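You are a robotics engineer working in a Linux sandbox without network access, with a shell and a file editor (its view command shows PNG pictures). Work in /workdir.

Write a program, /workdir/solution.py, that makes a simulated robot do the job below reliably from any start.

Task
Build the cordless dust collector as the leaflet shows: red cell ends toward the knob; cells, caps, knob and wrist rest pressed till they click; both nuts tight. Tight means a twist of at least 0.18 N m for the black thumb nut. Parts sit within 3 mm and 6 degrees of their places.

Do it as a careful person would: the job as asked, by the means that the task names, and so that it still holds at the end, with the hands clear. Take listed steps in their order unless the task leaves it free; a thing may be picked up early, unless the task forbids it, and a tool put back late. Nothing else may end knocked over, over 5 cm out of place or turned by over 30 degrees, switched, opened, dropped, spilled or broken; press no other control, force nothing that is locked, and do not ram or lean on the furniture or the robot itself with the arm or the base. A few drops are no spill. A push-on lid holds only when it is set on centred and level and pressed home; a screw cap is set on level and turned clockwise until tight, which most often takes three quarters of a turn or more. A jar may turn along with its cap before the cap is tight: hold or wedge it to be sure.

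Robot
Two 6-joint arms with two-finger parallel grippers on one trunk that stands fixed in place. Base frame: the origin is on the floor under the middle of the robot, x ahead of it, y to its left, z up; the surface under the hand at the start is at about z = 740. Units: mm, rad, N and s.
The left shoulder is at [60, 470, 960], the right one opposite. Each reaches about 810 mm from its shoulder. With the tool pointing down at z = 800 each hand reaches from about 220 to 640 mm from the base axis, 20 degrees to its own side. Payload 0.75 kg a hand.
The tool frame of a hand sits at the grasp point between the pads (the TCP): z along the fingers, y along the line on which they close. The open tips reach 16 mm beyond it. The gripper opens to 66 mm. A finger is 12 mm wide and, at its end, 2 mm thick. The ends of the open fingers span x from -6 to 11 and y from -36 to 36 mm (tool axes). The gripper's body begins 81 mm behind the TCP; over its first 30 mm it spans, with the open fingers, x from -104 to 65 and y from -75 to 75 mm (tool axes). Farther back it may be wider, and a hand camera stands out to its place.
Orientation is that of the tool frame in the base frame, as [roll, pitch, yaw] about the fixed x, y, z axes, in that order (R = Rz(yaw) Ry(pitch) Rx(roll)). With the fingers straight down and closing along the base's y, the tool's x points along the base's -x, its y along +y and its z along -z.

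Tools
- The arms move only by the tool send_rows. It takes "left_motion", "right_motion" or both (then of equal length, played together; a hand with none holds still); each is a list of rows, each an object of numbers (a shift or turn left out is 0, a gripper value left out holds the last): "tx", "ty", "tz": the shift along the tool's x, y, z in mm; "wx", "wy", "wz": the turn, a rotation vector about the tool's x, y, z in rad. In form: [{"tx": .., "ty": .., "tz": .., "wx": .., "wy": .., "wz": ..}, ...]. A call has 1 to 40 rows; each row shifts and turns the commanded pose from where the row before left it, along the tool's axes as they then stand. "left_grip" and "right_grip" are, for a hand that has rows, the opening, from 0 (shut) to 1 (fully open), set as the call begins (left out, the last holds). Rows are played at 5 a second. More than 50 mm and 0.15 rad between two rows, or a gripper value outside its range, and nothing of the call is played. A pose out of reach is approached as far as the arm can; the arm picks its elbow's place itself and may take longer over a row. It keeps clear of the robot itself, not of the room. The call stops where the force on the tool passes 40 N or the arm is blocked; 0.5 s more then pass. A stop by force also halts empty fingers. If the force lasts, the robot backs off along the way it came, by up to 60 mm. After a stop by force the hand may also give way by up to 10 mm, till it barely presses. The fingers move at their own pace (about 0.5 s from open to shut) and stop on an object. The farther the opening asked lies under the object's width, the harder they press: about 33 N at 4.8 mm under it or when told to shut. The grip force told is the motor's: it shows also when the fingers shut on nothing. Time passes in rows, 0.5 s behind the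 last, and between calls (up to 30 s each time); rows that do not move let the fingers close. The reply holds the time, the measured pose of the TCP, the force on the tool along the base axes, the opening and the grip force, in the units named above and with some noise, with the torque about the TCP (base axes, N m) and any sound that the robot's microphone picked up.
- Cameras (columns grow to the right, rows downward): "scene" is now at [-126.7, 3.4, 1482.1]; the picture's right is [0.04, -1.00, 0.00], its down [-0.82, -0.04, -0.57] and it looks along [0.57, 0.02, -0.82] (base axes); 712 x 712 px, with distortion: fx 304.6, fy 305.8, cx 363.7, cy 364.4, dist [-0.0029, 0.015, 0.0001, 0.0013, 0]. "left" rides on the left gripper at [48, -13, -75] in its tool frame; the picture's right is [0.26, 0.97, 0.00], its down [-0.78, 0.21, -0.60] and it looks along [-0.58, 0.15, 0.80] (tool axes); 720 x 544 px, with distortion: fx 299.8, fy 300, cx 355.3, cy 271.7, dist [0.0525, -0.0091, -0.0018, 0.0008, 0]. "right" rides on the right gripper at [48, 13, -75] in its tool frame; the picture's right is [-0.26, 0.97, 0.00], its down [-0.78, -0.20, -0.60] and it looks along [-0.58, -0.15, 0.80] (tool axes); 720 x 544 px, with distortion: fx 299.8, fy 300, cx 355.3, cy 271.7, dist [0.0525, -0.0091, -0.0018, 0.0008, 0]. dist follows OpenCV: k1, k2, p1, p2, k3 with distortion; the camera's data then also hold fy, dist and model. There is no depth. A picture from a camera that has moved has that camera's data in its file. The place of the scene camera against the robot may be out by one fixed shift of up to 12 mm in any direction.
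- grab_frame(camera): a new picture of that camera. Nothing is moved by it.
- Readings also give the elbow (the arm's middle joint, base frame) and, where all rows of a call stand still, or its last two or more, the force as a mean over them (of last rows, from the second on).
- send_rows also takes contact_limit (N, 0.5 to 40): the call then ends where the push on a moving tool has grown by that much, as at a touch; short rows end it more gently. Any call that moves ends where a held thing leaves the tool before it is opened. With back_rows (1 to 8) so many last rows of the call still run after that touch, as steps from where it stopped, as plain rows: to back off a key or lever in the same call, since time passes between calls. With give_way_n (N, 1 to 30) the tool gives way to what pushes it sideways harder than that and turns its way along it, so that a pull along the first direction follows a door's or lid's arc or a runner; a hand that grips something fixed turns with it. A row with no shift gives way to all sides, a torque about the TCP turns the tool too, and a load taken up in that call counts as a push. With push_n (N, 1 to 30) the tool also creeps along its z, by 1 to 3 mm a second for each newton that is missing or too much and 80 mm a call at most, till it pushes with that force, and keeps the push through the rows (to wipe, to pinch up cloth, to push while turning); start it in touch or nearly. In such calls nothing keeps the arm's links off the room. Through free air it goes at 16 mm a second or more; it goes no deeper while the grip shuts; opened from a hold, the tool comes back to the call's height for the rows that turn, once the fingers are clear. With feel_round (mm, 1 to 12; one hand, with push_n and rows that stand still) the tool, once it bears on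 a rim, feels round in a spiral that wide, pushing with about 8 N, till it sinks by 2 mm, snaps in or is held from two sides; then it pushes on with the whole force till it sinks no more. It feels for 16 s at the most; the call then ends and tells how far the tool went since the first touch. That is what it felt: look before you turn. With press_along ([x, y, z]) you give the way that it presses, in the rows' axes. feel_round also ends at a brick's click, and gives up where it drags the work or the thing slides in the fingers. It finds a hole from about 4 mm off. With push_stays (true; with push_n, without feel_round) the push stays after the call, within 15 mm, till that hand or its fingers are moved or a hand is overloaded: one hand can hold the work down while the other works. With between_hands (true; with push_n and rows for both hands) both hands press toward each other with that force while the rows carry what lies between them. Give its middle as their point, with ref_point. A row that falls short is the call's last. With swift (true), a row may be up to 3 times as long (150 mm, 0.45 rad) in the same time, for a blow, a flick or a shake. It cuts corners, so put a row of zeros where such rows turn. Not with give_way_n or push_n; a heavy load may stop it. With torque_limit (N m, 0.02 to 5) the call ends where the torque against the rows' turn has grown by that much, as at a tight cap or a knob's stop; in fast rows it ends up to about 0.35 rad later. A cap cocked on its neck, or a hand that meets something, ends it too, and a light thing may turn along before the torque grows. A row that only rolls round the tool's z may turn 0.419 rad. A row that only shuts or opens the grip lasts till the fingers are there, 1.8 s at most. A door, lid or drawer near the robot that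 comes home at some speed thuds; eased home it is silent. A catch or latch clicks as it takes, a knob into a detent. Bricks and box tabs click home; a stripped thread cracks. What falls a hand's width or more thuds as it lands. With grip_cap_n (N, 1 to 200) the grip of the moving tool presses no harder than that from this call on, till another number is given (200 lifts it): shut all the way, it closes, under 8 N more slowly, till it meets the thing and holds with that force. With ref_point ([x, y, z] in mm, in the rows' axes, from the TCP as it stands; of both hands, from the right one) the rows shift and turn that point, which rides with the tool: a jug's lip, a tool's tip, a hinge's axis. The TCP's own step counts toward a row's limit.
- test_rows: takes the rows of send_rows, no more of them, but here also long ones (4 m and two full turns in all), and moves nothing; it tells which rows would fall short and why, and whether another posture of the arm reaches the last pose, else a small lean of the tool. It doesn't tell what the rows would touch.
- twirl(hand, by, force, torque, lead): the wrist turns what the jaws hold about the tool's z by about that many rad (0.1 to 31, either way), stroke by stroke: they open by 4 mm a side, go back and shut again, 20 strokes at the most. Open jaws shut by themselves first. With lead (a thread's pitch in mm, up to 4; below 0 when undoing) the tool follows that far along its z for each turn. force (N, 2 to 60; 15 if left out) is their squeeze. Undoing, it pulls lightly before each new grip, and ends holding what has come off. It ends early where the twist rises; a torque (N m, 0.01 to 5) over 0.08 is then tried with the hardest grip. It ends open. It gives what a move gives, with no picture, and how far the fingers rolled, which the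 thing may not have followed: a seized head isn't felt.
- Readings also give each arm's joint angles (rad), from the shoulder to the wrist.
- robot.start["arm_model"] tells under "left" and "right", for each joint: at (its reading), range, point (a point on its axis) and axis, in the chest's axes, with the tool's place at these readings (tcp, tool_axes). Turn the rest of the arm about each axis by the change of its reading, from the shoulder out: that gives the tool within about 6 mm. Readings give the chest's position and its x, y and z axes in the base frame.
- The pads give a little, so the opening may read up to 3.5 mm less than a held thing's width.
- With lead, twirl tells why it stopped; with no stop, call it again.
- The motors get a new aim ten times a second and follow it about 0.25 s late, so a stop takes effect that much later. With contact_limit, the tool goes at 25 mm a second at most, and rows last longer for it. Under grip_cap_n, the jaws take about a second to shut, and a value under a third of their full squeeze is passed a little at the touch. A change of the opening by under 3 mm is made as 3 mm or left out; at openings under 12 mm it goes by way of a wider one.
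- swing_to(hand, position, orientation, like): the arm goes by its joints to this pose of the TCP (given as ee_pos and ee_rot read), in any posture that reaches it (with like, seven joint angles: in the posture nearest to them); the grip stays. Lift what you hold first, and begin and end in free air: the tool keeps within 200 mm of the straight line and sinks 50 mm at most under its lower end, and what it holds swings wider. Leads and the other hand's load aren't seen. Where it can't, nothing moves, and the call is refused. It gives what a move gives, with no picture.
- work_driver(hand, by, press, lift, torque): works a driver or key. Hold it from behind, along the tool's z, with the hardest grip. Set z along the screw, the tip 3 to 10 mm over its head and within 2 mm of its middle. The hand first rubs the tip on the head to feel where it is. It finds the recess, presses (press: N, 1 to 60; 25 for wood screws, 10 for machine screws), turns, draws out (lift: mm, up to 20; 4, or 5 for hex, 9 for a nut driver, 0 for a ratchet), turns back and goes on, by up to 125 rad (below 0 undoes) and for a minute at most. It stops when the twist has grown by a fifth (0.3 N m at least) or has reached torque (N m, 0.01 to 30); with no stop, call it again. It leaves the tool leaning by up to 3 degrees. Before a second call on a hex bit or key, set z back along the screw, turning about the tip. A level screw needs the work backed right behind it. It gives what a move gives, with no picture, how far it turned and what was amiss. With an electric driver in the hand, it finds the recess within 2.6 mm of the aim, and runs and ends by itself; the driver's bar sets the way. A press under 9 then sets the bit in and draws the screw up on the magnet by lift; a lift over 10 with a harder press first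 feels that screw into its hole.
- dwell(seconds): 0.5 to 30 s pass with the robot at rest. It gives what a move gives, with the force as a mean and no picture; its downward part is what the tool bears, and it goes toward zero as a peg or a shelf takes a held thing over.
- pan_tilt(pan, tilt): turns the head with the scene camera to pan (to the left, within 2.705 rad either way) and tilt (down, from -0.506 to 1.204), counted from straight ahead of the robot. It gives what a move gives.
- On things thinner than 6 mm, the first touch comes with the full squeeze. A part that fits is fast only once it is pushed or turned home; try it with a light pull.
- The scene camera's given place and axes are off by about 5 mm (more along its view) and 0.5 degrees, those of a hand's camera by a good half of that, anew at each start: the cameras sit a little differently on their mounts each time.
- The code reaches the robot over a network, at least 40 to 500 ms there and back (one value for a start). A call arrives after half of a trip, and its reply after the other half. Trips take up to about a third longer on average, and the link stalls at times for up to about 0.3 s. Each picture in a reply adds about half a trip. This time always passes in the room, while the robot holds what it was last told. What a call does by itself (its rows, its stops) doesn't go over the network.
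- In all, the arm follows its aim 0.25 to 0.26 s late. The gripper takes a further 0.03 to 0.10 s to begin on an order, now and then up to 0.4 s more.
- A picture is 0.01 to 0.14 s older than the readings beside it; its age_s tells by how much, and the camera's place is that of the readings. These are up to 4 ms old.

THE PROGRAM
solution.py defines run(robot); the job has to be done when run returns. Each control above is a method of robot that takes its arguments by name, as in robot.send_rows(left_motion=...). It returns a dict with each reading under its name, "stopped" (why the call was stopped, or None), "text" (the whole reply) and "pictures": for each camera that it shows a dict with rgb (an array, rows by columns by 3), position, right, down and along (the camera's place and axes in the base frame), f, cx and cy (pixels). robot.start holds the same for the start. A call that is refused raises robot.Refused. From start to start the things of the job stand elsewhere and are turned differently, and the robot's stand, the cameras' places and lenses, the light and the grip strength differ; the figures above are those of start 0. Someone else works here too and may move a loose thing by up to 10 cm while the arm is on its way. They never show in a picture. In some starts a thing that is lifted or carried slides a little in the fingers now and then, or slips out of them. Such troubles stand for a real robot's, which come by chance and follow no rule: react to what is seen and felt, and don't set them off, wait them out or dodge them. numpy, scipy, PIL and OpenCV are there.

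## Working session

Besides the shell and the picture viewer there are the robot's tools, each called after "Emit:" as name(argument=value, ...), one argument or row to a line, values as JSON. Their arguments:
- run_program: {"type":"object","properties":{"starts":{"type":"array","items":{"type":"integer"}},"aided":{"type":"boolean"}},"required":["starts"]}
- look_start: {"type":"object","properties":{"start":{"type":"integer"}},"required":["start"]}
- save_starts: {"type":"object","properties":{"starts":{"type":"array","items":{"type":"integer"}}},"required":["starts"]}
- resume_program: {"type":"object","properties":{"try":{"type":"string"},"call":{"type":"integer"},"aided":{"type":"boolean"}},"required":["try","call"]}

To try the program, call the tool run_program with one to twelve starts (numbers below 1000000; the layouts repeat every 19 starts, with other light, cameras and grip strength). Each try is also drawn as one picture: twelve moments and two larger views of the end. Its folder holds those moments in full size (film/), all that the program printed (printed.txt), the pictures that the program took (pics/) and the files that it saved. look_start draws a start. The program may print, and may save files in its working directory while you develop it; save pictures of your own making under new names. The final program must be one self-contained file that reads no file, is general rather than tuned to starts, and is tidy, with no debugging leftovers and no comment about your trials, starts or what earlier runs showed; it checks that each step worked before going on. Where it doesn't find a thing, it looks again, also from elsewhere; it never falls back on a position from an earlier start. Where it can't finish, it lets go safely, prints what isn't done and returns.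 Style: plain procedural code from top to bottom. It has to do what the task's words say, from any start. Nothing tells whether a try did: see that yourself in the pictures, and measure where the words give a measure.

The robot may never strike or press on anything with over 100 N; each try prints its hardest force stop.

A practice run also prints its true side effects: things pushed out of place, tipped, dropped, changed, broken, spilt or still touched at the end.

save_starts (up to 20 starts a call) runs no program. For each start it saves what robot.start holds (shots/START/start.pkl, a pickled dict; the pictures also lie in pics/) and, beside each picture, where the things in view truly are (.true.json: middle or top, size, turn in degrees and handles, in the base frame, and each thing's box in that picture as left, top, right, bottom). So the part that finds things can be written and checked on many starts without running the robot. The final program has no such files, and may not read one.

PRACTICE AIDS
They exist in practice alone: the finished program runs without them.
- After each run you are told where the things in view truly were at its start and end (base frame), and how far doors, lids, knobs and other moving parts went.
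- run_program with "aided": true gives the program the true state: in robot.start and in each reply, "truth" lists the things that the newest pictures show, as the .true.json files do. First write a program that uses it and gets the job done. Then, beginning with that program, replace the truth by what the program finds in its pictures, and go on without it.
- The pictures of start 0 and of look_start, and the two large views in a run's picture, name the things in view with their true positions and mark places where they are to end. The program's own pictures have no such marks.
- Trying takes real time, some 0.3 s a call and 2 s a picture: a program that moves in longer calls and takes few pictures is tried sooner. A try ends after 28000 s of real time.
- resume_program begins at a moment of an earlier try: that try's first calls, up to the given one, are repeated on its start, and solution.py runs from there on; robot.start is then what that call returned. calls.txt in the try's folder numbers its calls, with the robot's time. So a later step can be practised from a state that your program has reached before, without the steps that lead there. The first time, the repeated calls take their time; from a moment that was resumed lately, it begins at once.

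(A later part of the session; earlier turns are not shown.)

```bash
cd /workdir; cat src/e_find.py src/f_moves.py src/g_scene.py
```

```text
# ---------------------------------------------------------------- finding things roughly, in a picture laid flat on the table

CELL = 2.0
WOOD = np.array([214, 190, 150])
MAP_X, MAP_Y = np.meshgrid(np.arange(190, 840, CELL), np.arange(-640, 680, CELL), indexing='ij')

room = {}

# Red over green and green over blue, in percent of the brightness, and how widely these spread.
HUES = {'orange': (40, 32, 14), 'green': (-35, 26, 20), 'red': (62, -1, 26), 'mint': (-17, 6, 10), 'pink': (13, -3, 7),
        'blue': (-26, -28, 24), 'wood': (11, 19.5, 9), 'plain': (1, 2, 13)}

# Per kind: the height it is seen at, the turn after which it repeats (0: round), the least score, and its patches as
# (look, weight, x, y, half length, half width, breadth if only a rim).
PATTERNS = {
    'base': (20, 2 * PI, 0.5, [('white', 0.8, 0, -10, 138, 14, 0), ('white', 0.4, 0, 0, 142, 87, 8), ('white', -0.7, 0, 0, 165, 110, 10)]
             + [('white', -0.25, x, y, 22, 22, 8) for x, y in SHAFTS]
             + [('white', -0.1, MIDDLE + k * 115.9, CELL_ROW, 5, 20, 0) for k in (-1, 1)]),
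    'housing': (43, PI, 0.35, [('mint', 1, 0, 0, 124, 60, 0), ('mint', -0.7, 0, 0, 150, 92, 16)]),
    'rest': (44, PI, 0.3, [('pink', 1, 0, 0, 116, 24, 0), ('pink', -1, 0, 0, 140, 50, 14)]),
    'tray': (9, PI, 0.25, [('warm', -1, 0, 0, 166, 133, 8), ('warm', 1, 0, 0, 177, 144, 8)]),
    'filter': (22, PI, 0.12, [('blue', 1, 0, 0, 103, 39, 7), ('blue', 0.2, 0, 0, 20, 6, 0), ('blue', -0.7, 0, 0, 120, 56, 10),
                              ('blue', -0.5, 0, 0, 88, 24, 8)]),
    'grille': (14, PI, 0.35, [(name, 0.25, 0, y, 100, 17, 0) for y in (-20, 20) for name in ('slots', 'dark')]
               + [('slots', -0.3, 0, 0, 124, 56, 16), ('dark', -0.3, 0, 0, 134, 54, 10)]),
    'rotor': (6, 0, 0.4, [('dark', 0.4, 0, 0, 14, 14, 0), ('dark', 0.6, 0, 0, 26, 26, 10), ('dark', -1, 0, 0, 46, 46, 8)]),
    'cell': (13, 2 * PI, 0.4, [('green', 1, -5, 0, 25, 6, 0), ('red', 0.6, 28, 0, 4, 6, 0), ('green', -1, 0, 0, 42, 22, 8)]),
    'cap': (11, 0, 0.25, [('orange', 1, 0, 0, 6, 6, 0), ('orange', -1, 0, 0, 20, 20, 6)]),
    'knob': (14, 0, 0.25, [('mint', 1, 0, 0, 8, 8, 0), ('mint', -1, 0, 0, 26, 26, 7)]),
    'nut': (9, 0, 0.4, [('dark', 1, 0, 0, 11, 11, 0), ('dark', -1, 0, 0, 26, 26, 6)])}


def balanced(view):
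    """A view with its colours evened out, so that the table top looks the same in any light."""
    spots = pixels(view, np.dstack([MAP_X, MAP_Y, 0 * MAP_X + TABLE]))[::6, ::6]
    colours = sample(view['smooth'], spots)[(sample(view['mask'], spots, outside=9) == 0) & room['bare'][::6, ::6]]
    colours = colours[colours.mean(1) > 100]
    if len(colours) < 30:
        return view
    order = np.argsort((colours[:, 0] - colours[:, 2]) / colours.mean(1))
    wood = np.median(colours[order[int(0.6 * len(order)):int(0.9 * len(order))]], 0)
    return dict(view, smooth=view['smooth'] * (WOOD / wood).astype(np.float32))


def looks_like(view, name):
    """How much each pixel has a certain look, from 0 to 1."""
    rgb = view['smooth']
    light = rgb.mean(2) / WOOD.mean()
    if name in HUES:
        u, v, spread = HUES[name]
        scale = 100 / (rgb.mean(2) + 10)
        miss = np.hypot(scale * (rgb[..., 0] - rgb[..., 1]) - u, scale * (rgb[..., 1] - rgb[..., 2]) - v)
        return np.clip(1.6 - miss / spread, 0, 1) * np.clip((light - (0.72 if name == 'wood' else 0.3)) / 0.13, 0, 1)
    if name == 'warm':
        return np.clip((rgb[..., 0] - rgb[..., 2]) / (rgb.mean(2) + 10) / 0.1 - 1.8, 0, 1) + 0.5 * looks_like(view, 'mint')
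    if name == 'white':
        return np.clip((rgb[..., 2] / WOOD.mean() - 0.8) / 0.2, 0, 1) * looks_like(view, 'plain')
    if name == 'dark':
        return np.clip((0.9 - light) / 0.25, 0, 1) * np.clip(2 - np.ptp(rgb, axis=2) / 28, 0, 1)
    raw = view['rgb'].mean(2)
    grain = cv2.blur(abs(raw - cv2.blur(raw, (3, 3))) / (raw + 20), (3, 3))
    return np.clip(grain / 0.03 - 0.3, 0, 1) * np.clip((1 - cv2.blur(light, (3, 3))) / 0.15, 0, 1) * looks_like(view, 'plain')


def laid_flat(view, name, height):
    spots = pixels(view, np.dstack([MAP_X, MAP_Y, 0 * MAP_X + TABLE + height]))
    return sample((looks_like(view, name) * (view['mask'] == 0)).astype(np.float32), spots, outside=0)


def patch(x, y, half_x, half_y, rim, yaw, reach):
    """A patch of a pattern as a filter that averages over it; round where there is no yaw."""
    a, b = np.meshgrid(*[np.arange(-reach, reach + 1) * CELL] * 2, indexing='ij')
    if yaw is None:
        depth = half_x - np.hypot(a, b)
    else:
        c, s = np.cos(yaw), np.sin(yaw)
        depth = np.minimum(half_x - abs(c * a + s * b - x), half_y - abs(c * b - s * a - y))
    cover = np.clip(depth / CELL + 0.5, 0, 1) * (np.clip((rim - depth) / CELL + 0.5, 0, 1) if rim else 1)
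    return cover / cover.sum()


def cells_of(points):
    """Row and column in the map under each point."""
    spots = np.round((np.asarray(points)[..., :2] - [MAP_X[0, 0], MAP_Y[0, 0]]) / CELL).astype(np.int32)
    return spots[..., 0].clip(0, MAP_X.shape[0] - 1), spots[..., 1].clip(0, MAP_X.shape[1] - 1)


def paint(chart, points, value):
    return cv2.fillConvexPoly(chart, cv2.convexHull(np.stack(cells_of(points)[::-1], -1)), float(value))


def disc(radius):
    return cv2.getStructuringElement(cv2.MORPH_ELLIPSE, (2 * round(radius / CELL) + 1,) * 2)


def distance_from(area):
    return cv2.distanceTransform((~area).astype(np.uint8), cv2.DIST_L2, 5).clip(0, 1000) * CELL


def corners_of(thing):
    return apply(thing['pose'], np.vstack([piece['points'] for piece in SHAPES[thing['kind']]]))


def covered(thing, margin, eye=None):
    """The part of the map that a thing stands on, and that it hides from an eye."""
    corners = corners_of(thing)
    if eye is not None:
        corners = np.vstack([corners, eye + (corners - eye) * (TABLE - eye[2]) / (corners[:, 2:] - eye[2])])
    return distance_from(paint(np.zeros(MAP_X.shape, np.uint8), corners, 1) > 0) <= margin


def spot(view, kind, taken, count):
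    """The likeliest places (x, y, yaw) of a kind of thing, outside the taken part of the map and not sought in vain before."""
    height, period, least, patches = PATTERNS[kind]
    maps = {name: laid_flat(view, name, height) for name in {p[0] for p in patches}}
    reach = int(max(np.hypot(abs(p[2]) + p[4], abs(p[3]) + p[5]) for p in patches) / CELL) + 1
    best, best_yaw = np.full(MAP_X.shape, -9.0), np.zeros(MAP_X.shape)
    for yaw in np.arange(0, period, np.radians(4)) if period else [None]:
        score = sum(cv2.filter2D(flat, -1, sum(p[1] * patch(*p[2:], yaw, reach) for p in patches if p[0] == name),
                                 borderType=cv2.BORDER_CONSTANT) for name, flat in maps.items())
        for miss in room['misses']:
            if miss['kind'] == kind and (yaw is None or abs(wrap((yaw - yaw_of(miss['pose'])) * 2 * PI / period)) < 0.25):
                score[np.hypot(MAP_X - miss['pose'][0, 3], MAP_Y - miss['pose'][1, 3]) < 12] = -9
        best_yaw[score > best] = yaw or 0
        best = np.maximum(best, score)
    best[taken] = -9
    found = []
    while len(found) < count and best.max() > least:
        i = np.unravel_index(best.argmax(), best.shape)
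        found.append((MAP_X[i], MAP_Y[i], best_yaw[i]))
        best[covered(dict(kind=kind, pose=at(MAP_X[i], MAP_Y[i]) @ rz(best_yaw[i])), reach / 2)] = -9
    return found


# ---------------------------------------------------------------- getting about, and calibrating the arms

CLEAR = TABLE + 150


def stance(x, y, z, heading, lean=0.0):
    """The tool pointing down, leaning toward its heading, with the camera on the side that faces away from it."""
    return at(x, y, z) @ rz(heading) @ ry(PI - lean)


def bearing(hand, point):
    return np.arctan2(point[1] - SHOULDER[hand][1], point[0] - SHOULDER[hand][0])


def raised(hand, pose, height):
    """Joint readings with the tool at least that high, drawn in toward the shoulder as far as needed."""
    pose, away = at(z=max(0, height - pose[2, 3])) @ pose, bearing(hand, pose[:3, 3])
    for draw in range(0, 200, 4):
        q = readings_for(hand, at(-draw * np.cos(away), -draw * np.sin(away)) @ pose, False)
        if q is not None and q[2] > LOWEST[2] + 0.1:
            return q
    raise Trouble('a pose is out of reach')


def between(start, end):
    count = int(np.max(abs(end - start) / [0.06, 0.06, 0.08, 0.1, 0.1, 0.13])) + 1
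    return [start + (end - start) * i / count for i in range(1, count + 1)]


def rise(robot, hand, height=CLEAR, **options):
    """Go straight up to a height, and make sure of the commanded pose there."""
    arm, pose = arms[hand], tool(hand)
    if pose[2, 3] < height - 12:
        follow(robot, hand, [raised(hand, pose, z) for z in np.linspace(pose[2, 3], height, int((height - pose[2, 3]) / 25) + 2)[1:]],
               **options)
    if not arm['synced']:
        swing(robot, hand, arm['q'])


def level_way(hand, start, end):
    """Joint readings between two postures, on which the tool turns about the upright, so that what it holds stays level."""
    first, steps = tool(hand, start), between(start, end)
    change, wound = tool(hand, end) @ inv(first), SIDE[hand] * ((end - start)[0] - (end - start)[5])
    turn = wound + wrap(yaw_of(change) - wound)
    tilt, path = vector_of(rz(-turn) @ change) * [0, 0, 0, 1, 1, 1], [start]
    for i, q in enumerate(steps[:-1], 1):
        facing = rz(turn * i / len(steps)) @ pose_of(tilt * i / len(steps)) @ at(*-first[:3, 3]) @ first
        path.append(readings_for(hand, at(*apply(tool(hand, q), [0, 0, -WRIST])) @ facing @ at(z=WRIST), False))
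    return list(np.unwrap(path, axis=0)[1:].clip(LOWEST, HIGHEST)) + [end]


def safe_height(hand, pose):
    """How high the TCP has to be for the tool, and for what it holds, to pass over everything."""
    arm = arms[hand]
    if arm['holding'] is None:
        return CLEAR
    corners = corners_of(dict(arm['holding'], pose=pose @ arm['hold'])) - pose[:3, 3]
    return max(CLEAR, TABLE + PLATE + 100 + np.max(0.2 * norm(corners[:, :2]) - corners[:, 2]))


def travel(robot, hand, goal, **options):
    """Go up, over and down to a pose, with the other arm out of the way."""
    arm = arms[hand]
    end = readings_for(hand, goal)
    if end is None:
        raise Trouble('a pose is out of reach')
    for other in HANDS:
        if other != hand and not arms[other]['parked']:
            park(robot, other)
    rise(robot, hand, safe_height(hand, tool(hand)))
    arm['parked'] = False
    height = safe_height(hand, goal)
    path = [raised(hand, tool(hand, q), safe_height(hand, tool(hand, q))) for q in level_way(hand, arm['q'], raised(hand, goal, height))]
    drop = height - goal[2, 3]
    if drop > 0:
        path += [raised(hand, goal, z) for z in np.linspace(height, goal[2, 3], int(drop / 25) + 2)[1:-1]]
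    stopped = follow(robot, hand, path[:None if drop > 0 else -1] + [end], **options)['stopped']
    if stopped:
        raise Trouble(f'the {hand} arm was stopped: {stopped}')


def park(robot, hand):
    """Fold an arm to its own side, out of the scene camera's view of the table."""
    arm = arms[hand]
    rise(robot, hand)
    rest = np.array([-0.45, -0.25, 1.85, 0, 1.54, np.clip(arm['q'][5], -1.6, 1.6)])
    follow(robot, hand, between(arm['q'], rest))
    arm['parked'] = True


def gaze(hand, point, height, roll, least_lean=0.0):
    """A pose of the tool, that high above a point, from which its camera sees the point well."""
    away = bearing(hand, point)
    for lean in np.arange(least_lean, 1.2, 0.05):
        pose = stance(*point, away, lean) @ rz(SIDE[hand] * roll) @ at(x=-15, z=-height / np.cos(lean))
        q = readings_for(hand, pose)
        if q is not None and q[2] > 0.55:
            return pose
    return None


def calibrate(base, sightings):
    """Fit each arm's joint offsets, shoulder and camera mount, and the base's place, to what the cameras saw of the base."""
    doubt = np.r_[8, 8, 0.1, [0.025, 0.008, 0.012, 0.05, 0.035, 0.045, 4, 4, 2.5, 0.6, 0.4, 1.5, 0.007, 0.007, 0.007] * 2]
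    first, start = {hand: arms[hand]['mount'] for hand in HANDS}, base['pose']

    def errors(scaled):
        v = scaled * doubt
        base['pose'] = at(v[0], v[1]) @ start @ rz(v[2])
        for hand, own in zip(HANDS, v[3:].reshape(2, -1)):
            arms[hand].update(offset=own[:6], shift=own[6:9], mount=at(*own[9:12]) @ first[hand] @ pose_of(np.r_[0, 0, 0, own[12:]]))
        misses = [vector_of(inv(tool(hand, q)) @ base['pose'] @ inv(arms[hand]['mount'] @ seen)) for hand, q, seen in sightings]
        return np.r_[np.ravel(misses / np.repeat([0.4, 0.002], 3)), scaled]

    return errors(least_squares(errors, np.zeros(len(doubt)), loss='soft_l1', f_scale=2.5).x)[:-len(doubt)].reshape(-1, 6)


def learn_arms(robot, base):
    """Look at the base from several sides with each hand, and calibrate."""
    sightings = []
    for hand in HANDS:
        seen = 0
        for roll, height, lean, aside in ((0, 190, 0, 0), (-2.3, 150, 0.5, 40), (-1.1, 135, 0, -40), (1.1, 150, 0.45, -40),
                                          (2.4, 135, 0, 40), (0.5, 170, 0.3, 0), (-0.5, 170, 0.1, 0), (-1.7, 170, 0.2, 0)):
            pose = gaze(hand, apply(base['pose'], [aside, 0, 0]), height, roll, lean)
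            if pose is None or seen == 5:
                continue
            travel(robot, hand, pose)
            view = look(robot, hand)
            turns = np.arange(-0.15, 0.151, 0.015)
            rough = scan(view, base, [view['camera'] @ pose_of([0, 0, 0, a, b, c]) @ inv(view['camera']) @ base['pose']
                                      for c in (-0.08, -0.04, 0, 0.04, 0.08) for a in turns for b in turns], 2)
            found = fit(view, base, rough, [15, 15, 15, 0.1, 0.1, 0.1], (16, 10, 6, 4, 3, 2))
            if found['share'] > 0.7 and found['count'] > 70:
                sightings.append((hand, view['q'], inv(view['camera']) @ found['pose']))
                seen += 1
        if seen < 3:
            raise Trouble(f'the {hand} camera could not make out the base')
    return calibrate(base, sightings)


def wake(robot):
    for hand in HANDS:
        arms[hand] = dict(offset=np.zeros(6), shift=np.zeros(3), trim=np.zeros(6), mount=MOUNT[hand], synced=False,
                          parked=False, holding=None, clicked=False)
    note(robot.start)
    things.clear()
    SHAPES['base'] = base_shape()
    shares = {}
    for hand in HANDS:
        arms[hand]['mount'], shares[hand] = find_mount(view_of(robot.start['pictures'][hand], hand), hand)
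    for hand in HANDS:
        park(robot, hand)
        if shares[hand] < 0.85:
            mount, share = find_mount(look(robot, hand), hand)
            arms[hand]['mount'] = mount if share > shares[hand] else arms[hand]['mount']


# ---------------------------------------------------------------- keeping track of the scene

COUNTS = {'base': 1, 'tray': 2, 'housing': 1, 'rest': 1, 'filter': 1, 'grille': 1, 'rotor': 3, 'cell': 3, 'cap': 3, 'knob': 1, 'nut': 2}
ROUND = ('rotor', 'cap', 'knob', 'nut')

# How far a thing's middle stays from whatever else has been found.
ELBOW_ROOM = {'tray': 105, 'grille': 28, 'rotor': 14}
REACHES = [np.hypot(MAP_X - x, MAP_Y - y) for x, y, _ in SHOULDER.values()]

# Height of a thing's origin when it lies on the bare table, and when it lies in a tray.
LYING = {'tray': (0, 0), 'base': (PLATE, PLATE), 'cell': (8.8, 16), 'filter': (0, 12), 'grille': (0, 12)}

# Poses of a part that look much like its true one.
LOOKALIKES = {'cell': [at(-13) @ rz(PI)], 'grille': [at(SLOT_PITCH * k) for k in (-3, -2, -1, 1, 2, 3)]}


def share_of(found):
    return found['share']


def every(kind):
    return [thing for thing in things if thing['kind'] == kind]


def free_seats(kind):
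    filled = [seat for other, seat in every('base')[0].get('parts', []) if other == kind]
    return [seat for seat in SEATS[kind] if all(apart(seat, other) > 10 for other in filled)]


def forget(thing):
    things[:] = [other for other in things if other is not thing]


def build_in(thing, seat):
    """From now on a part counts as a piece of the base."""
    forget(thing)
    every('base')[0].setdefault('parts', []).append((thing['kind'], seat))
    SHAPES['base'] = SHAPES['base'] + [solid(apply(seat, piece['points']), piece['colour'], piece['traced'] and piece['colour'] != 'dark')
                                       for piece in SHAPES[thing['kind']]]


def within(kind, point, half_x, half_y):
    return any(np.all(abs(apply(inv(thing['pose']), point)[:2]) < [half_x, half_y]) for thing in every(kind))


def aboard(thing):
    return thing['kind'] != 'base' and within('base', thing['pose'][:3, 3], 145, 90)


def move_base(pose):
    """The base is found at a new pose, and what lies on it has gone along."""
    base = every('base')[0]
    for thing in [thing for thing in things if aboard(thing)]:
        thing['pose'] = pose @ inv(base['pose']) @ thing['pose']
    base['pose'] = pose


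def lying(kind, x, y, yaw):
    floor = TABLE + PLATE * within('base', [x, y, TABLE], 145, 90)
    return at(x, y, floor + LYING.get(kind, (0, 4))[within('tray', [x, y, TABLE], 165, 132)]) @ rz(yaw)


def scene_view(robot):
    for hand in HANDS:
        if not arms[hand]['parked']:
            park(robot, hand)
    view = look(robot, 'scene')
    return balanced(dict(view, camera=room['shift'] @ view['camera']))


def find_missing(view, kinds):
    """Look for those things of some kinds whose place is not known."""
    for kind in kinds:
        missing = (len(free_seats(kind)) if kind in SEATS else COUNTS[kind]) - len(every(kind))
        if missing:
            taken = room['strange'] & (kind in ROUND + ('cell', 'grille'))
            for thing in things:
                taken |= thing['kind'] != 'tray' and covered(thing, 3, view['camera'][:3, 3])
            barred = (distance_from(taken) <= ELBOW_ROOM.get(kind, 5)) | (np.minimum(*REACHES) > 770 - 1.2 * ELBOW_ROOM.get(kind, 0))
            things.extend([dict(kind=kind, pose=lying(kind, *place)) for place in spot(view, kind, barred, missing)])


def chart_table(view):
    """Note where the table is bare, and where something else than the job's things stands or the table ends."""
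    wood = cv2.medianBlur(laid_flat(view, 'wood', 0), 5) > 0.5
    ours = np.any([covered(thing, 10, view['camera'][:3, 3]) for thing in things], axis=0)
    room['strange'] = distance_from(distance_from(wood | ours) > 45) <= 45
    room['edge'] = MAP_X[(wood.mean(1) > 0.5).argmax(), 0]
    room['strange'] |= MAP_X < room['edge']
    room['bare'] = wood & ~ours


def relief(skip=()):
    """The height of what stands on each cell of the map; strange things are taken to rise steeply from their foot."""
    behind = room['strange'] & (MAP_X > room['edge'] + 200)
    heights = (TABLE + np.minimum(2.5 * distance_from(~behind), 220)).astype(np.float32)
    pieces = [apply(thing['pose'], piece['points']) for thing in things if not any(thing is t for t in skip)
              for piece in SHAPES[thing['kind']]]
    drawn = np.zeros_like(heights)
    for corners in sorted(pieces, key=lambda corners: corners[:, 2].max()):
        paint(drawn, corners, corners[:, 2].max())
    return np.maximum(heights, drawn)


def upright(pose, z):
    return at(*pose[:2, 3], z) @ rz(yaw_of(pose))


def unconfused(view, thing, found, doubt, **options):
    """A fit, or one of a pose that looks much the same, if that agrees clearly better."""
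    others = [fit(view, thing, found['pose'] @ twin, doubt, **options) for twin in LOOKALIKES.get(thing['kind'], ())]
    return max([found] + [other for other in others if other['share'] > max(0.68, found['share'] + 0.03)], key=share_of)


def notice(view, thing, reach):
    """Update a loose thing from a hand camera's view, if it shows within some reach of where it was thought."""
    kind, prior = thing['kind'], thing['pose']
    steps = np.linspace(-reach, reach, 2 * int(reach / 1.5) + 1)
    turns = {'rotor': np.arange(-3, 4) * 0.128, 'cell': np.arange(-3, 4) * reach / 200}.get(
        kind, [0] if kind in ROUND else np.arange(-2, 3) * reach / 600)
    rough = scan(view, thing, [at(x, y) @ prior @ rz(turn) for turn in turns for x in steps for y in steps], 1.5)
    doubt = [4, 4, 3, 0.001, 0.12, 0.1] if kind == 'cell' else [4, 4, 1.5, 0.005, 0.005, 0.1]
    found = fit(view, thing, rough, doubt, (8, 5, 3, 2) if kind in ROUND else (12, 8, 5, 3, 2))
    if found['share'] < 0.75 and kind != 'cell':
        tilted = fit(view, thing, rough, [6, 6, 6, 0.12, 0.12, 0.1], (12, 12, 8, 5, 3, 2))
        found = tilted if tilted['share'] > max(0.7, found['share'] + 0.15) else found
    found = unconfused(view, thing, found, doubt)
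    seen = found['share'] > 0.6 and found['count'] >= 12
    if seen:
        thing.update(pose=found['pose'], seen=True)
    return seen


def notice_base(view, reach=20):
    """Update the base from a hand camera's view, searching within some reach of where it was."""
    base = every('base')[0]
    prior, steps = upright(base['pose'], TABLE + PLATE), np.linspace(-reach, reach, 15)
    doubt, widths = [3, 3, 1, 0.003, 0.003, 0.02], (8, 5, 3, 2)
    if len(outline(view, base, prior)['points']) < 70:
        move_base(fit(view, base, prior, np.divide(doubt, 4), (3, 2))['pose'])
        return
    found = fit(view, base, prior, doubt, widths)
    if found['share'] < 0.7:
        rough = scan(view, base, [at(x, y) @ prior @ rz(turn) for turn in steps / 120 for x in steps for y in steps], 2)
        found = max(found, fit(view, base, rough, doubt, widths), key=share_of)
    base['missed'] = found['share'] < 0.45
    if base['missed']:
        raise Trouble('the base is not where it was')
    move_base(found['pose'])


def trace_base(view):
    """Find the base again in the scene camera's view, with whatever has been built onto it."""
    base = every('base')[0]
    prior, steps = upright(base['pose'], TABLE + PLATE), np.arange(-125, 126, 5)
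    roughs = [scan(view, base, [at(x, y) @ turned for x in steps for y in steps], 1.5)
              for turned in [prior @ rz(turn) for turn in np.arange(-9, 10) * 0.07]]
    found = max([fit(view, base, rough, [5, 5, 0.1, 0.001, 0.001, 0.05], (4, 3, 2)) for rough in roughs], key=lambda result: result['count'])
    move_base(found['pose'])
    base['missed'] = False


def search(robot, kind):
    """Find a part of some kind: with the scene camera, else with the hands' cameras, else by starting afresh."""
    find_missing(scene_view(robot), [other for other in COUNTS if other in SEATS])
    places = [miss['pose'][:2, 3] for miss in room['misses'] if miss['kind'] == kind][-1:]
    places += [(room['edge'] + x, y * side) for side in (-1, 1) for x, y in ((110, 400), (330, 400), (330, 130), (110, 130))]
    for x, y in places:
        hand = 'left' if y > 0 else 'right'
        pose = gaze(hand, [x, y, TABLE], 230, 0)
        if pose is not None and not every(kind):
            travel(robot, hand, pose, opening=FULL_OPENING)
            find_missing(balanced(look(robot, hand)), [kind])
    if not every(kind):
        room['misses'] = []
        things[:] = [thing for thing in things if thing['kind'] not in SEATS or aboard(thing)]
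        find_missing(scene_view(robot), [other for other in COUNTS if other in SEATS])
    if not every(kind):
        raise Trouble(f'no {kind} was found')


def lose(thing):
    """Note that a part is not where it was thought to be."""
    forget(thing)
    room['misses'].append(thing)
    return Trouble(f'the {thing["kind"]} is not where it was')


def get_ready(robot):
    """Find the base, calibrate on it, and then find everything else."""
    room.update(shift=np.eye(4), bare=MAP_X > 0, strange=MAP_X < 0, misses=[])
    wake(robot)
    view = scene_view(robot)
    find_missing(view, ['base'])
    if not every('base'):
        raise Trouble('the base was not found')
    base = every('base')[0]
    rough = base['pose']
    learn_arms(robot, base)
    room['shift'] = at(*(base['pose'] - rough)[:2, 3])
    view = scene_view(robot)
    find_missing(view, ['tray', 'housing', 'rest', 'filter'])
    chart_table(view)
    find_missing(view, COUNTS)
```

```bash
cd /workdir; cat src/h_plan.py src/j_job.py
```

```text
# ---------------------------------------------------------------- choosing grips, stopping places and the base's place

# Per kind: the width between the pads, the fingertips' height over the part's origin and how far they reach down
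# beside it, the grip's sideways place, and the height over its seat at which the part first meets what takes it.
GRIPS = {'base': (26, 0, 23, 0, 0), 'rotor': (26, 9.5, 8.5, 0, 25), 'cap': (17.6, 2.5, 11.5, 0, 6.3), 'cell': (17.7, -4.5, 13.5, 0, 8),
         'knob': (23.8, 3, 17, 0, 11), 'rest': (56, 22, 24, 0, 16), 'housing': (3.8, 49, 23, 40.4, 87),
         'filter': (5.7, 12.5, 11.5, 0, 27), 'grille': (8, 5, 12.5, 0, 15), 'nut': (25.8, 3.5, 10.5, 0, 12.5)}
LEANS = np.radians([0, 8, -8, 15, -15, 21, -21, 27, -27, 32, 37, 42])
PAD = at(3.3, 0, 13.3)
TRAIL = 120.0
STEP = 0.07

SEATS = {'rotor': [at(*spot, 12) for spot in SHAFTS], 'cap': [at(*spot, 31) for spot in SHAFTS],
         'cell': [at(*spot, 12.5) for spot in BAYS], 'knob': [at(*SPINDLE, 1)], 'rest': [at(MIDDLE, CELL_ROW, 0)],
         'housing': [at(MIDDLE, MOTOR_ROW, 0)], 'filter': [at(MIDDLE, MOTOR_ROW, 45.5)],
         'grille': [at(MIDDLE, MOTOR_ROW, 72)], 'nut': [at(*spot, 74.3) for spot in STUDS]}
STOPS = dict.fromkeys(('rotor', 'cap', 'knob'), [at(x, y) for x, y in ((100, -5), (16, -8), (-52, -8), (-112, -2))])
STOPS.update(cell=[at(x, -14, 8.8) for x in (100, 16, -52)],
             nut=[at(126, 5), at(MIDDLE - 60, MOTOR_ROW, 74.4), at(MIDDLE + 60, MOTOR_ROW, 74.4)])


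def span(kind):
    """How wide the fingers open for a part."""
    return min(FULL_OPENING, max(20, GRIPS[kind][0] + 11))


def underside(opening):
    """Points all over what faces down on the gripper."""
    tip, root = np.array(FINGER_TIP), np.array([(-26, 6, -50), (20, 5, -32), (20, 24, -32), (-24, 24, -40)])
    steps = np.linspace(0, 1, 6)
    finger = [(1 - t) * (tip[i - 1] * s + tip[i] * (1 - s)) + t * (root[i - 1] * s + root[i] * (1 - s))
              for i in range(4) for s in steps[1:] for t in np.linspace(0, 1, 12)]
    finger += [(x, y, np.interp(x, (-28, 21, 32), (-48, -31, -48))) for x in range(-28, 33, 3) for y in range(6, 28, 3)]
    body = [(x, y, z) for low, high, half, z in ((-30, 35, 75, -78), (35, 65, 36, -70), (-104, -30, 36, -81))
            for x in np.linspace(low, high, (high - low) // 5 + 1) for y in np.linspace(-half, half, half * 2 // 5 + 1)]
    return np.vstack([finger_points(finger, opening, side) for side in (-1, 1)] + [body])


def grips_on(kind):
    """The ways to hold a part: a cost and the tool's pose in the part's axes each."""
    _, height, _, aside, _ = GRIPS[kind]
    for lean in LEANS:
        for along in (0, -35, 35) if kind == 'rest' else [0]:
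            for across in {aside, -aside}:
                for heading in (0, PI) if kind == 'cell' else [0]:
                    tip = height + 4 * np.cos(lean) + 4.85 * abs(np.sin(lean))
                    yield (lean / 0.35) ** 2 + abs(along) / 35, stance(along, across, tip, heading, lean) @ inv(PAD)


def turns_of(kind):
    """The turns about the upright that make no difference to a part."""
    return np.arange(24) * PI / 12 if kind in ROUND + ('base',) else [0] if kind == 'cell' else [0, PI]


def obstacles(thing):
    heights = relief([thing])
    return dict(points=underside(span(thing['kind'])), near=cv2.dilate(heights, disc(2)), wide=cv2.dilate(heights, disc(8)))


def strain(hand, pose, lift):
    """How awkward it is for an arm to come down on a pose from above."""
    cost = 0.0
    for height in (0, lift):
        q = readings_for(hand, at(z=height) @ pose)
        if q is None or q[2] < 0.45 or abs(q[5]) > 2.85:
            return np.inf
        cost = max(cost, (max(0, 0.85 - q[2]) / 0.25) ** 2 + (q[5] / 4) ** 2)
    return cost


def best_pose(hand, kind, place, grip, lift, around, shun=()):
    """The cheapest pose of the tool that has this grip on a part at some place, and its cost."""
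    best = (np.inf, None)
    for turn in turns_of(kind):
        pose = place @ rz(turn) @ grip
        cost = strain(hand, pose, lift) + 5 * sum(abs(pose[:3, 1] @ other[:3, 1]) > 0.85 for other in shun)
        if cost < best[0]:
            points = apply(pose, around['points'])
            cells = cells_of(points)
            cost += 20 * np.any(around['near'][cells] > points[:, 2]) + min(4, np.sqrt(np.sum(around['wide'][cells] > points[:, 2])) / 2)
        best = (cost, pose) if cost < best[0] else best
    return best


def way_to_move(thing, start, end, around, lift):
    """The cheapest way to take a part from one place to another in one grip."""
    kind, best = thing['kind'], dict(cost=np.inf)
    for hand in HANDS:
        if max(apart(place, at(*SHOULDER[hand])) for place in (start, end)) < 790:
            for cost, grip in grips_on(kind):
                if cost < best['cost']:
                    put, down = best_pose(hand, kind, end, grip, lift + 10, around)
                    if cost + put < best['cost']:
                        take, up = best_pose(hand, kind, start, grip, 40, around, thing.get('shun', ()))
                        if cost + put + take < best['cost']:
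                            best = dict(cost=cost + put + take, thing=thing, hand=hand, grip=grip, up=up, down=down)
    return best


def stops_for(thing):
    """Free places on the base where a small part can be set down to be gripped anew."""
    base = every('base')[0]['pose']
    return [stop for stop in STOPS.get(thing['kind'], ()) if all(apart(base @ stop, other['pose']) > 62 for other in every(thing['kind']))]


def next_move(kind):
    """The move toward the hardest free seat of a kind: straight there, or to a stop. A part on its way goes first."""
    base, mouth, options = every('base')[0]['pose'], GRIPS[kind][4], []
    started = [thing for thing in every(kind) if 'seat' in thing and aboard(thing)][:1]
    parts = [(thing, obstacles(thing)) for thing in started or every(kind)]
    for seat in [thing['seat'] for thing in started] or free_seats(kind):
        ways = [dict(way_to_move(thing, thing['pose'], base @ seat, around, mouth), seat=seat, stop=None) for thing, around in parts]
        for thing, around in parts:
            extra = 2.5 + 3 * thing.get('stops', 0)
            for stop in stops_for(thing):
                least = min(way['cost'] for way in ways)
                first = way_to_move(thing, thing['pose'], base @ stop, around, 10) if least > extra else dict(cost=np.inf)
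                if first['cost'] + extra < least:
                    second = way_to_move(thing, base @ stop, base @ seat, around, mouth)
                    ways.append(dict(first, seat=seat, stop=stop, cost=first['cost'] + second['cost'] + extra))
        options.append(min(ways, key=lambda way: way['cost']))
    return max(options, key=lambda way: way['cost'])


def longest_stroke(place):
    """The hand, and its poses in the nut's axes, that turn a nut farthest clockwise in one grip."""
    best = (-np.inf, None, [])
    for hand in HANDS:
        for cost, grip in grips_on('nut'):
            stroke, before = [], None
            for turn in np.arange(0, 4 * PI, STEP):
                hold = at(z=1.5) @ rz(-turn) @ grip @ at(x=PAD[0, 3])
                q = readings_for(hand, place @ hold) if strain(hand, place @ hold, 30) < 2.5 else None
                stroke = [] if q is None else [hold] if before is None or np.max(abs(q - before)) > 0.5 else stroke + [hold]
                best = max(best, (len(stroke) / (1 + cost), hand, stroke), key=lambda option: option[0])
                before = q
    if len(best[2]) < 10:
        raise Trouble('the nut is out of reach')
    return best[1:]


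def level(pose):
    """A pose's place and direction on the table, as complex numbers."""
    return complex(*pose[:2, 3]), np.exp(1j * yaw_of(pose))


def reach_cost(hand, kind, spots, directions):
    """A quick guess at how hard it is to hold a part at these places and directions."""
    leans = np.radians(np.arange(-26, 43, 4))[:, None]
    way = (spots - complex(*SHOULDER[hand][:2])) / directions
    way = abs(way) if kind in ROUND + ('base',) else abs(way.real) + 1j * (abs(way.imag) - GRIPS[kind][3])
    stretch = np.maximum(0, abs(way - 200 * np.sin(leans)) - (545 if kind == 'housing' else 562))
    return ((leans / 0.35) ** 2 + (stretch / 14) ** 2).min(0)


def seats_cost(kinds, middles, directions):
    """How hard the free seats of some kinds are to serve, with the base at each of these places."""
    cost = np.zeros(len(middles))
    for kind in kinds:
        for seat in free_seats(kind):
            takes = np.array([[min([reach_cost(hand, kind, *level(thing['pose']))[0] for thing in every(kind)], default=0)] for hand in HANDS])
            puts = np.array([reach_cost(hand, kind, middles + directions * level(seat)[0], directions) for hand in HANDS])
            cost += np.minimum(np.maximum(puts, takes), puts + 2.5 if kind in STOPS else np.inf).min(0) ** 1.5 / 2
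            cost += 6 * np.sqrt(puts.min(0)) if kind == 'nut' else 0
    return cost


def best_drag(kinds, later):
    """How to drag the base over free table to bring seats into reach: the gain, the motor to hold, its shift, the turn.

    The base trails and turns behind the point that is pulled.
    """
    base = every('base')[0]
    taken = np.any([covered(thing, 0) for thing in things if thing is not base]
                   + [room['strange'] & (MAP_X > room['edge'] + 200)], 0)
    space = distance_from(taken) - distance_from(~taken)
    rim = np.r_[np.add.outer(np.linspace(-145, 145, 20), [-90j, 90j]).ravel(), np.add.outer(np.linspace(-90j, 90j, 13), [-145, 145]).ravel()]
    middle, direction = level(base['pose'])
    motor, x, y = np.mgrid[0:3, -150:61:10, -150:151:10].reshape(3, -1)
    shift, lever = x + 1j * y, np.array([complex(*spot) for spot in SHAFTS])[motor]
    held, turn, free = middle + direction * lever, np.zeros(len(motor)), np.ones(len(motor), bool)
    for share in np.linspace(0, 1, 7):
        if share:
            turn += (np.conj(directions * lever) * shift).imag / 6 / (TRAIL ** 2 + abs(lever) ** 2)
        directions = direction * np.exp(1j * turn)
        middles = held + share * shift - directions * lever
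        outline_then = middles[:, None] + directions[:, None] * rim
        gap, brink = space[cells_of(np.dstack([outline_then.real, outline_then.imag]))].min(1), outline_then.real.min(1)
        if not share:
            least_gap, least_brink = min(12, gap[0] - 2), min(room['edge'] + 8, brink[0] - 2)
        free &= (gap >= least_gap) & (brink >= least_brink)
    effort = np.min([np.maximum(*[reach_cost(hand, 'base', spots, 1) for spots in (held, held + shift)]) for hand in HANDS], 0)
    afterwards = seats_cost(later, middles, directions)
    cost = seats_cost(kinds, middles, directions) + np.minimum(afterwards, afterwards[free].min() + 4)
    total = np.where(free, cost + abs(shift) / 100 + effort, np.inf)
    i = total.argmin()
    return cost[abs(shift).argmin()] - total[i], motor[i], shift[i], turn[i]
# ---------------------------------------------------------------- the job

BELOW = ('rotor', 'cap', 'cell', 'knob', 'rest')
ABOVE = ('housing', 'filter', 'grille', 'nut')


def arrange(robot, kinds, later):
    """Drag the base to where the hands reach its seats well."""
    for _ in range(3):
        gain, motor, shift, turn = best_drag(kinds, later)
        if gain < (2 if abs(shift) > 20 else 8):
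            break
        drag_base(robot, motor, shift, turn)


def install(robot, kind):
    """Fill one seat with a part of some kind."""
    free = len(free_seats(kind))
    while len(free_seats(kind)) == free:
        threaded = [thing for thing in every(kind) if thing.get('threaded')]
        if threaded:
            tighten(robot, threaded[0])
            continue
        if not every(kind):
            search(robot, kind)
        way = next_move(kind)
        if way['cost'] == np.inf and free_seats('housing'):
            arrange(robot, [kind], ())
            way = next_move(kind)
        if way['cost'] == np.inf:
            raise Trouble(f'the {kind} cannot be brought to its place')
        take(robot, way)
        put(robot, way)


def free_hands(robot):
    """Put back what is still held, note where what slipped out has fallen, and take the open hands away."""
    for hand, arm in arms.items():
        if arm['holding'] is not None:
            fingers(robot, hand)
        if holds(hand):
            goal = arm['origin'] @ inv(arm['hold'])
            travel(robot, hand, at(z=25) @ goal)
            set_down(robot, hand, goal)
        elif arm['holding'] is not None:
            thing, last = arm['holding'], tool(hand) @ arm['hold']
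            thing['pose'] = arm['origin'] if apart(last, arm['origin']) < 15 else lying(thing['kind'], *last[:2, 3], yaw_of(last))
        arm['holding'] = None
        if not arm['parked']:
            fingers(robot, hand, max(arm['opening'] + 8, 20))
            park(robot, hand)


def persist(robot, step, *arguments):
    """Do a step, and after each trouble clear up and begin it again."""
    for attempt in range(8):
        try:
            if attempt:
                free_hands(robot)
                if any(base.get('missed') for base in every('base')):
                    trace_base(scene_view(robot))
            return step(robot, *arguments)
        except (Trouble, robot.Refused) as trouble:
            reason = str(trouble)
            print(f'Trying again: {reason}.')
    raise Trouble(reason)


def run(robot):
    try:
        persist(robot, get_ready)
        for kinds, later in ((BELOW, ABOVE), (ABOVE, ())):
            persist(robot, arrange, kinds, later)
            for kind in kinds:
                while free_seats(kind):
                    persist(robot, install, kind)
        print('The dust collector is built.')
    except Trouble as trouble:
        undone = [kind for kind in SEATS if not every('base') or free_seats(kind)]
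        print(f'Gave up: {trouble}. Not fitted: {", ".join(undone)}.')
    free_hands(robot)
```

```bash
cd /workdir; cat src/i_hands.py
```

```text
# ---------------------------------------------------------------- taking, carrying and seating parts

CLICKING = ('cap', 'cell', 'knob', 'rest')
HOVER = 45.0

# The growth in twist that tells that a nut has come down, and the reading at which it is tight; the joints' own friction
# makes up some 0.15 N m of a reading.
MEETING_TWIST, FULL_TWIST = 0.22, 0.48


def grasp(robot, hand, kind, pose):
    """From above, go down beside a part and shut the fingers on it."""
    arm = arms[hand]
    width, _, depth = GRIPS[kind][:3]
    above = at(z=depth + 4) @ pose
    glide(robot, hand, above, 15, opening=span(kind))
    settle(robot, hand, above, 1.5, 3)
    trim = arm['trim']
    for _ in range(4):
        glide(robot, hand, pose, 6)
        if height_over(hand, pose) < 1.8:
            break
    if height_over(hand, pose) > 3:
        arm['trim'] = trim
        raise Trouble(f'the fingers did not get down beside the {kind}')
    fingers(robot, hand, 0)
    if not max(width - 4, width / 3) < arm['opening'] < width + 2:
        raise Trouble(f'the fingers did not shut on the {kind}')


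def let_go(robot, hand, kind):
    fingers(robot, hand)
    fingers(robot, hand, span(kind))
    arms[hand]['holding'] = None
    rise(robot, hand, tool(hand)[2, 3] + HOVER)


def holds(hand):
    arm = arms[hand]
    return arm['holding'] is not None and arm['opening'] > GRIPS[arm['holding']['kind']][0] / 3


def see_held(view, hand):
    """Update how a part sits in the fingers, where it may have slid or pivoted."""
    arm = arms[hand]
    thing, pad = arm['holding'], tool(hand) @ PAD
    axes = inv(arm['hold']) @ PAD
    doubt = [0.7, 0.7, 0.7, 0.004, 0.025, 0.008]
    found = fit(view, thing, tool(hand) @ arm['hold'], doubt, axes=axes)
    if found['share'] < 0.65:
        steps, turns = np.arange(-9, 9.1, 1.5), np.arange(-5, 6) * 0.04
        rough = scan(view, thing, [pad @ at(x, 0, z) @ ry(turn) @ inv(axes) for x in steps for z in steps for turn in turns], 1.5)
        slid = fit(view, thing, rough, np.multiply(doubt, 2), axes=axes)
        found = slid if slid['share'] > found['share'] + 0.1 else found
    found = unconfused(view, thing, found, doubt, axes=axes)
    if found['share'] < 0.35 or not holds(hand):
        raise Trouble(f'the {thing["kind"]} is not in the fingers as it should be')
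    thing['pose'] = found['pose']
    arm['hold'] = inv(tool(hand)) @ found['pose']


def take(robot, way):
    """Go to a loose part, look at it, and lift it."""
    hand, thing = way['hand'], way['thing']
    arm, kind = arms[hand], thing['kind']
    travel(robot, hand, at(z=HOVER) @ way['up'], opening=FULL_OPENING)
    view = look(robot, hand)
    if not notice(view, thing, 18):
        raise lose(thing)
    for other in things:
        if other['kind'] in SEATS and not other.get('seen') and apart(other['pose'], thing['pose']) < 100:
            notice(view, other, 12)
    shun = thing.setdefault('shun', [])
    _, pose = best_pose(hand, kind, thing['pose'], way['grip'], 40, obstacles(thing), shun)
    if pose is None:
        raise Trouble(f'the {kind} needs another grip')
    if norm(vector_of(inv(way['up']) @ pose)[3:]) > 0.6:
        travel(robot, hand, at(z=HOVER) @ pose)
        if not notice(look(robot, hand), thing, 8):
            raise lose(thing)
        _, pose = min((best_pose(hand, kind, thing['pose'], way['grip'], 40, obstacles(thing), shun), (99, pose)), key=lambda option: option[0])
    shun.append(pose)
    grasp(robot, hand, kind, pose)
    aside = (inv(tool(hand)) @ pose)[1, 3]
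    arm.update(holding=thing, origin=thing['pose'], hold=at(y=-aside) @ inv(tool(hand)) @ thing['pose'])
    glide(robot, hand, at(z=25) @ tool(hand), 8)
    see_held(look(robot, hand), hand)
    shun.clear()


def aim_at(robot, hand, seat):
    """Look at the held part and the base; gives the tool's pose that puts the part on a seat."""
    arm, view = arms[hand], look(robot, hand)
    kind = arm['holding']['kind']
    see_held(view, hand)
    notice_base(view)
    place = every('base')[0]['pose'] @ seat
    turn = yaw_of(inv(place) @ tool(hand) @ arm['hold'])
    return place @ rz(turn if kind in ROUND else PI * np.round(turn / PI)) @ inv(arm['hold'])


def lower(robot, hand, goal):
    """Go down in stages, so as not to press hard where the part sticks."""
    before = np.inf
    while 1 < height_over(hand, goal) < before - 2:
        before = height_over(hand, goal)
        glide(robot, hand, at(z=max(before - 12, 0)) @ goal, 4, free=False)


def enter(robot, hand, seat):
    """Work the held part into what takes it; gives the tool's pose with the part seated."""
    kind = arms[hand]['holding']['kind']
    mouth = GRIPS[kind][4]
    home = mouth - 2.5 if mouth < 10 or kind == 'nut' else 3
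    for attempt in range(8):
        goal = aim_at(robot, hand, seat)
        glide(robot, hand, at(z=mouth + 4) @ goal, 5)
        if attempt == 0:
            goal = aim_at(robot, hand, seat)
        settle(robot, hand, at(z=mouth + 3) @ goal, 0.6, 3)
        glide(robot, hand, at(z=mouth - 2) @ goal, 2.5, free=False)
        push(robot, hand, at(z=mouth - 2) @ goal, 5)
        if height_over(hand, goal) > mouth - 2.5:
            down = tool(hand)[2, :3] * -1
            play(robot, hand, [arms[hand]['aim']] * 3, push_n=8, feel_round=3 + attempt % 3, press_along=down.tolist())
            goal = aim_at(robot, hand, seat)
        for turn in (0, 0.04, 0.06) if height_over(hand, goal) < mouth - 2.5 else ():
            if turn:
                sway(robot, hand, at(z=height_over(hand, goal) - 2) @ goal, turn)
            lower(robot, hand, goal)
            if height_over(hand, goal) < home:
                return goal
        glide(robot, hand, at(z=mouth + 10) @ goal, 5, free=False)
        rise(robot, hand, 0)
    raise Trouble(f'the {kind} does not go in')


def press(robot, hand, goal):
    """Push harder and harder until there is a click."""
    for force in (10, 18, 26, 32):
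        if not arms[hand]['clicked']:
            push(robot, hand, goal, force)


def poke(robot, hand, thing):
    """Press on the middle of a part's top with the shut fingertips."""
    tips = apply(tool(hand), np.multiply(FINGER_TIP, [1, 0, 1]))
    tip = np.average(tips, 0, np.exp(tips[:, 2].min() - tips[:, 2]))
    goal = at(*(np.r_[thing['pose'][:2, 3], corners_of(thing)[:, 2].max()] - tip)) @ tool(hand)
    glide(robot, hand, at(z=10) @ goal, 8, opening=0)
    settle(robot, hand, at(z=7) @ goal, 1, 3)
    glide(robot, hand, at(z=-1) @ goal, 3, free=False)
    press(robot, hand, goal)
    rise(robot, hand, goal[2, 3] + 30, opening=FULL_OPENING)


def set_down(robot, hand, goal):
    """Leave the held part on a flat place."""
    arm = arms[hand]
    thing = arm['holding']
    glide(robot, hand, at(z=6) @ goal, 8)
    settle(robot, hand, at(z=5) @ goal, 1.5, 2)
    glide(robot, hand, at(z=-1.5) @ goal, 2.5, free=False)
    thing['pose'] = at(z=-height_over(hand, goal)) @ tool(hand) @ arm['hold']
    let_go(robot, hand, thing['kind'])


def off_seat(robot, hand, thing, seat):
    """Look how far a part that stands free is from its seat; infinite if it does not show there."""
    view = look(robot, hand)
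    notice_base(view)
    place = every('base')[0]['pose'] @ seat
    found = fit(view, thing, place, [2, 2, 3, 0.03, 0.03, 0.05])
    if found['share'] < 0.55:
        return np.inf
    thing['pose'] = found['pose']
    return max(apart(place, found['pose']), np.max(abs(corners_of(thing) - corners_of(dict(thing, pose=place)))[:, 2]))


def put(robot, way):
    """Carry the held part to its stop or its seat, and leave it there."""
    hand, thing, seat = way['hand'], way['thing'], way['seat']
    arm, kind, base = arms[hand], thing['kind'], every('base')[0]
    thing['seat'] = seat
    if way['stop'] is not None:
        travel(robot, hand, at(z=25) @ way['down'])
        set_down(robot, hand, aim_at(robot, hand, way['stop']))
        thing['stops'] = thing.get('stops', 0) + 1
        return
    travel(robot, hand, at(z=GRIPS[kind][4] + 14) @ way['down'])
    arm['clicked'] = False
    goal = enter(robot, hand, seat)
    thing['pose'] = tool(hand) @ arm['hold']
    seat = seat @ rz(yaw_of(inv(base['pose'] @ seat) @ thing['pose']) if kind in ROUND else 0)
    if kind in CLICKING:
        press(robot, hand, goal)
    else:
        push(robot, hand, goal, 4)
    let_go(robot, hand, kind)
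    if kind == 'nut':
        thing['threaded'] = True
        return
    off = off_seat(robot, hand, thing, seat)
    for _ in range(2):
        if kind in CLICKING and not arm['clicked'] and off < 8:
            poke(robot, hand, thing)
            off = off_seat(robot, hand, thing, seat)
    for roll in (0.8, -0.8):
        pose = gaze(hand, (base['pose'] @ seat)[:3, 3], 130, roll)
        if off > 2.6 and pose is not None:
            travel(robot, hand, pose, opening=FULL_OPENING)
            off = off_seat(robot, hand, thing, seat)
    if not (arm['clicked'] if kind in CLICKING else off < 2.6):
        raise Trouble(f'the {kind} is not home')
    build_in(thing, seat)


def turn_nut(robot, hand, poses, gently):
    """Turn the held nut through some poses of the tool; tells whether the twist ended that.

    Gently, it goes a little at a time until the wrist reads the full twist, and so is not turned back by a stop.
    """
    path = [pressing(hand, pose, [0, 0, -6]) for pose in poses]
    if not gently:
        return bool(follow(robot, hand, path, free=False, torque_limit=MEETING_TWIST)['stopped'])
    twists = []
    for q in path[:22]:
        twists.append(follow(robot, hand, [q], free=False)[hand + '_ft_torque'][2])
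        if len(twists) > 1 and np.mean(twists[-2:]) > FULL_TWIST or norm((tool(hand) - poses[len(twists) - 1])[:2, 3]) > 8:
            break
    return len(twists) > 1 and np.mean(sorted(twists)[-2:]) > FULL_TWIST - 0.06


def tighten(robot, nut):
    """Run a nut down its stud stroke by stroke, looking how far it has come, and tighten it."""
    base, seat = every('base')[0], nut['seat']
    hand, stroke = longest_stroke(upright(base['pose'], TABLE + PLATE) @ seat)
    height = np.clip((inv(base['pose'] @ seat) @ nut['pose'])[2, 3], 0, 8)
    travel(robot, hand, at(z=height + 22) @ base['pose'] @ seat @ stroke[0], opening=44)
    total, met = 0.0, False
    while total < 70:
        view = look(robot, hand)
        notice_base(view)
        found = fit(view, nut, base['pose'] @ seat @ at(z=height), [0.5, 0.5, 3, 0.01, 0.01, 0.01])
        if found['share'] < 0.4:
            nut['threaded'] = total > 0
            raise Trouble('the nut does not show on its stud')
        nut['pose'], height = found['pose'], (inv(base['pose'] @ seat) @ found['pose'])[2, 3]
        place, gently = upright(base['pose'] @ seat, found['pose'][2, 3]), met and height < 2.5
        grasp(robot, hand, 'nut', place @ stroke[0])
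        first = tool(hand)
        poses = [at(z=-i * STEP / (2 * PI)) @ place @ hold for i, hold in enumerate(stroke)]
        met = turn_nut(robot, hand, poses[1:] if height < 2.5 else poses[2::2], gently)
        turned = (0.3 - yaw_of(tool(hand) @ inv(first))) % (2 * PI) - 0.3
        total, height = total + max(turned, 1), height - turned / (2 * PI)
        fingers(robot, hand, 44)
        rise(robot, hand, tool(hand)[2, 3] + 20)
        if gently and met:
            build_in(nut, seat)
            return
        back = [at(z=22) @ place @ hold for hold in stroke[:int(max(turned, 0) / STEP) + 1][::-2] + stroke[:1]]
        follow(robot, hand, [readings_for(hand, pose, False) for pose in back], free=False)
        swing(robot, hand, arms[hand]['q'])
    raise Trouble('the nut does not get tight')


def drag_base(robot, motor, shift, turn):
    """Hold a motor, or the hub of the rotor on it, and draw the base over the table."""
    base = every('base')[0]
    hub = at(*SHAFTS[motor], 2 if any(apart(seat, at(*SHAFTS[motor])) < 10 for seat in free_seats('rotor')) else 21.5)
    start, around = base['pose'] @ hub, obstacles(dict(kind='base'))
    move = at(shift.real, shift.imag) @ start @ rz(turn) @ inv(start)
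    ways = []
    for hand in HANDS:
        for cost, grip in grips_on('base'):
            take, pose = best_pose(hand, 'base', start, grip, 40, around, base.setdefault('shun', []))
            if pose is not None:
                ways.append((cost + take + strain(hand, move @ pose, 30), hand, pose))
    if not ways:
        raise Trouble('the base is out of reach')
    _, hand, pose = min(ways, key=lambda way: way[0])
    travel(robot, hand, at(z=HOVER) @ pose, opening=FULL_OPENING)
    notice_base(look(robot, hand))
    pose = base['pose'] @ hub @ inv(start) @ pose
    base['shun'].append(pose)
    grasp(robot, hand, 'base', pose)
    base['shun'].clear()
    first, goal = tool(hand), at(z=0.5) @ move @ pose
    glide(robot, hand, goal, 10, free=False)
    lag = (goal - tool(hand))[:2, 3].clip(-25, 25)
    glide(robot, hand, at(*lag) @ goal, 10, free=False)
    move_base(at(*(tool(hand) - first)[:2, 3]) @ base['pose'] @ hub @ rz(turn) @ inv(hub))
    let_go(robot, hand, 'base')
    notice_base(look(robot, hand), 25)
```

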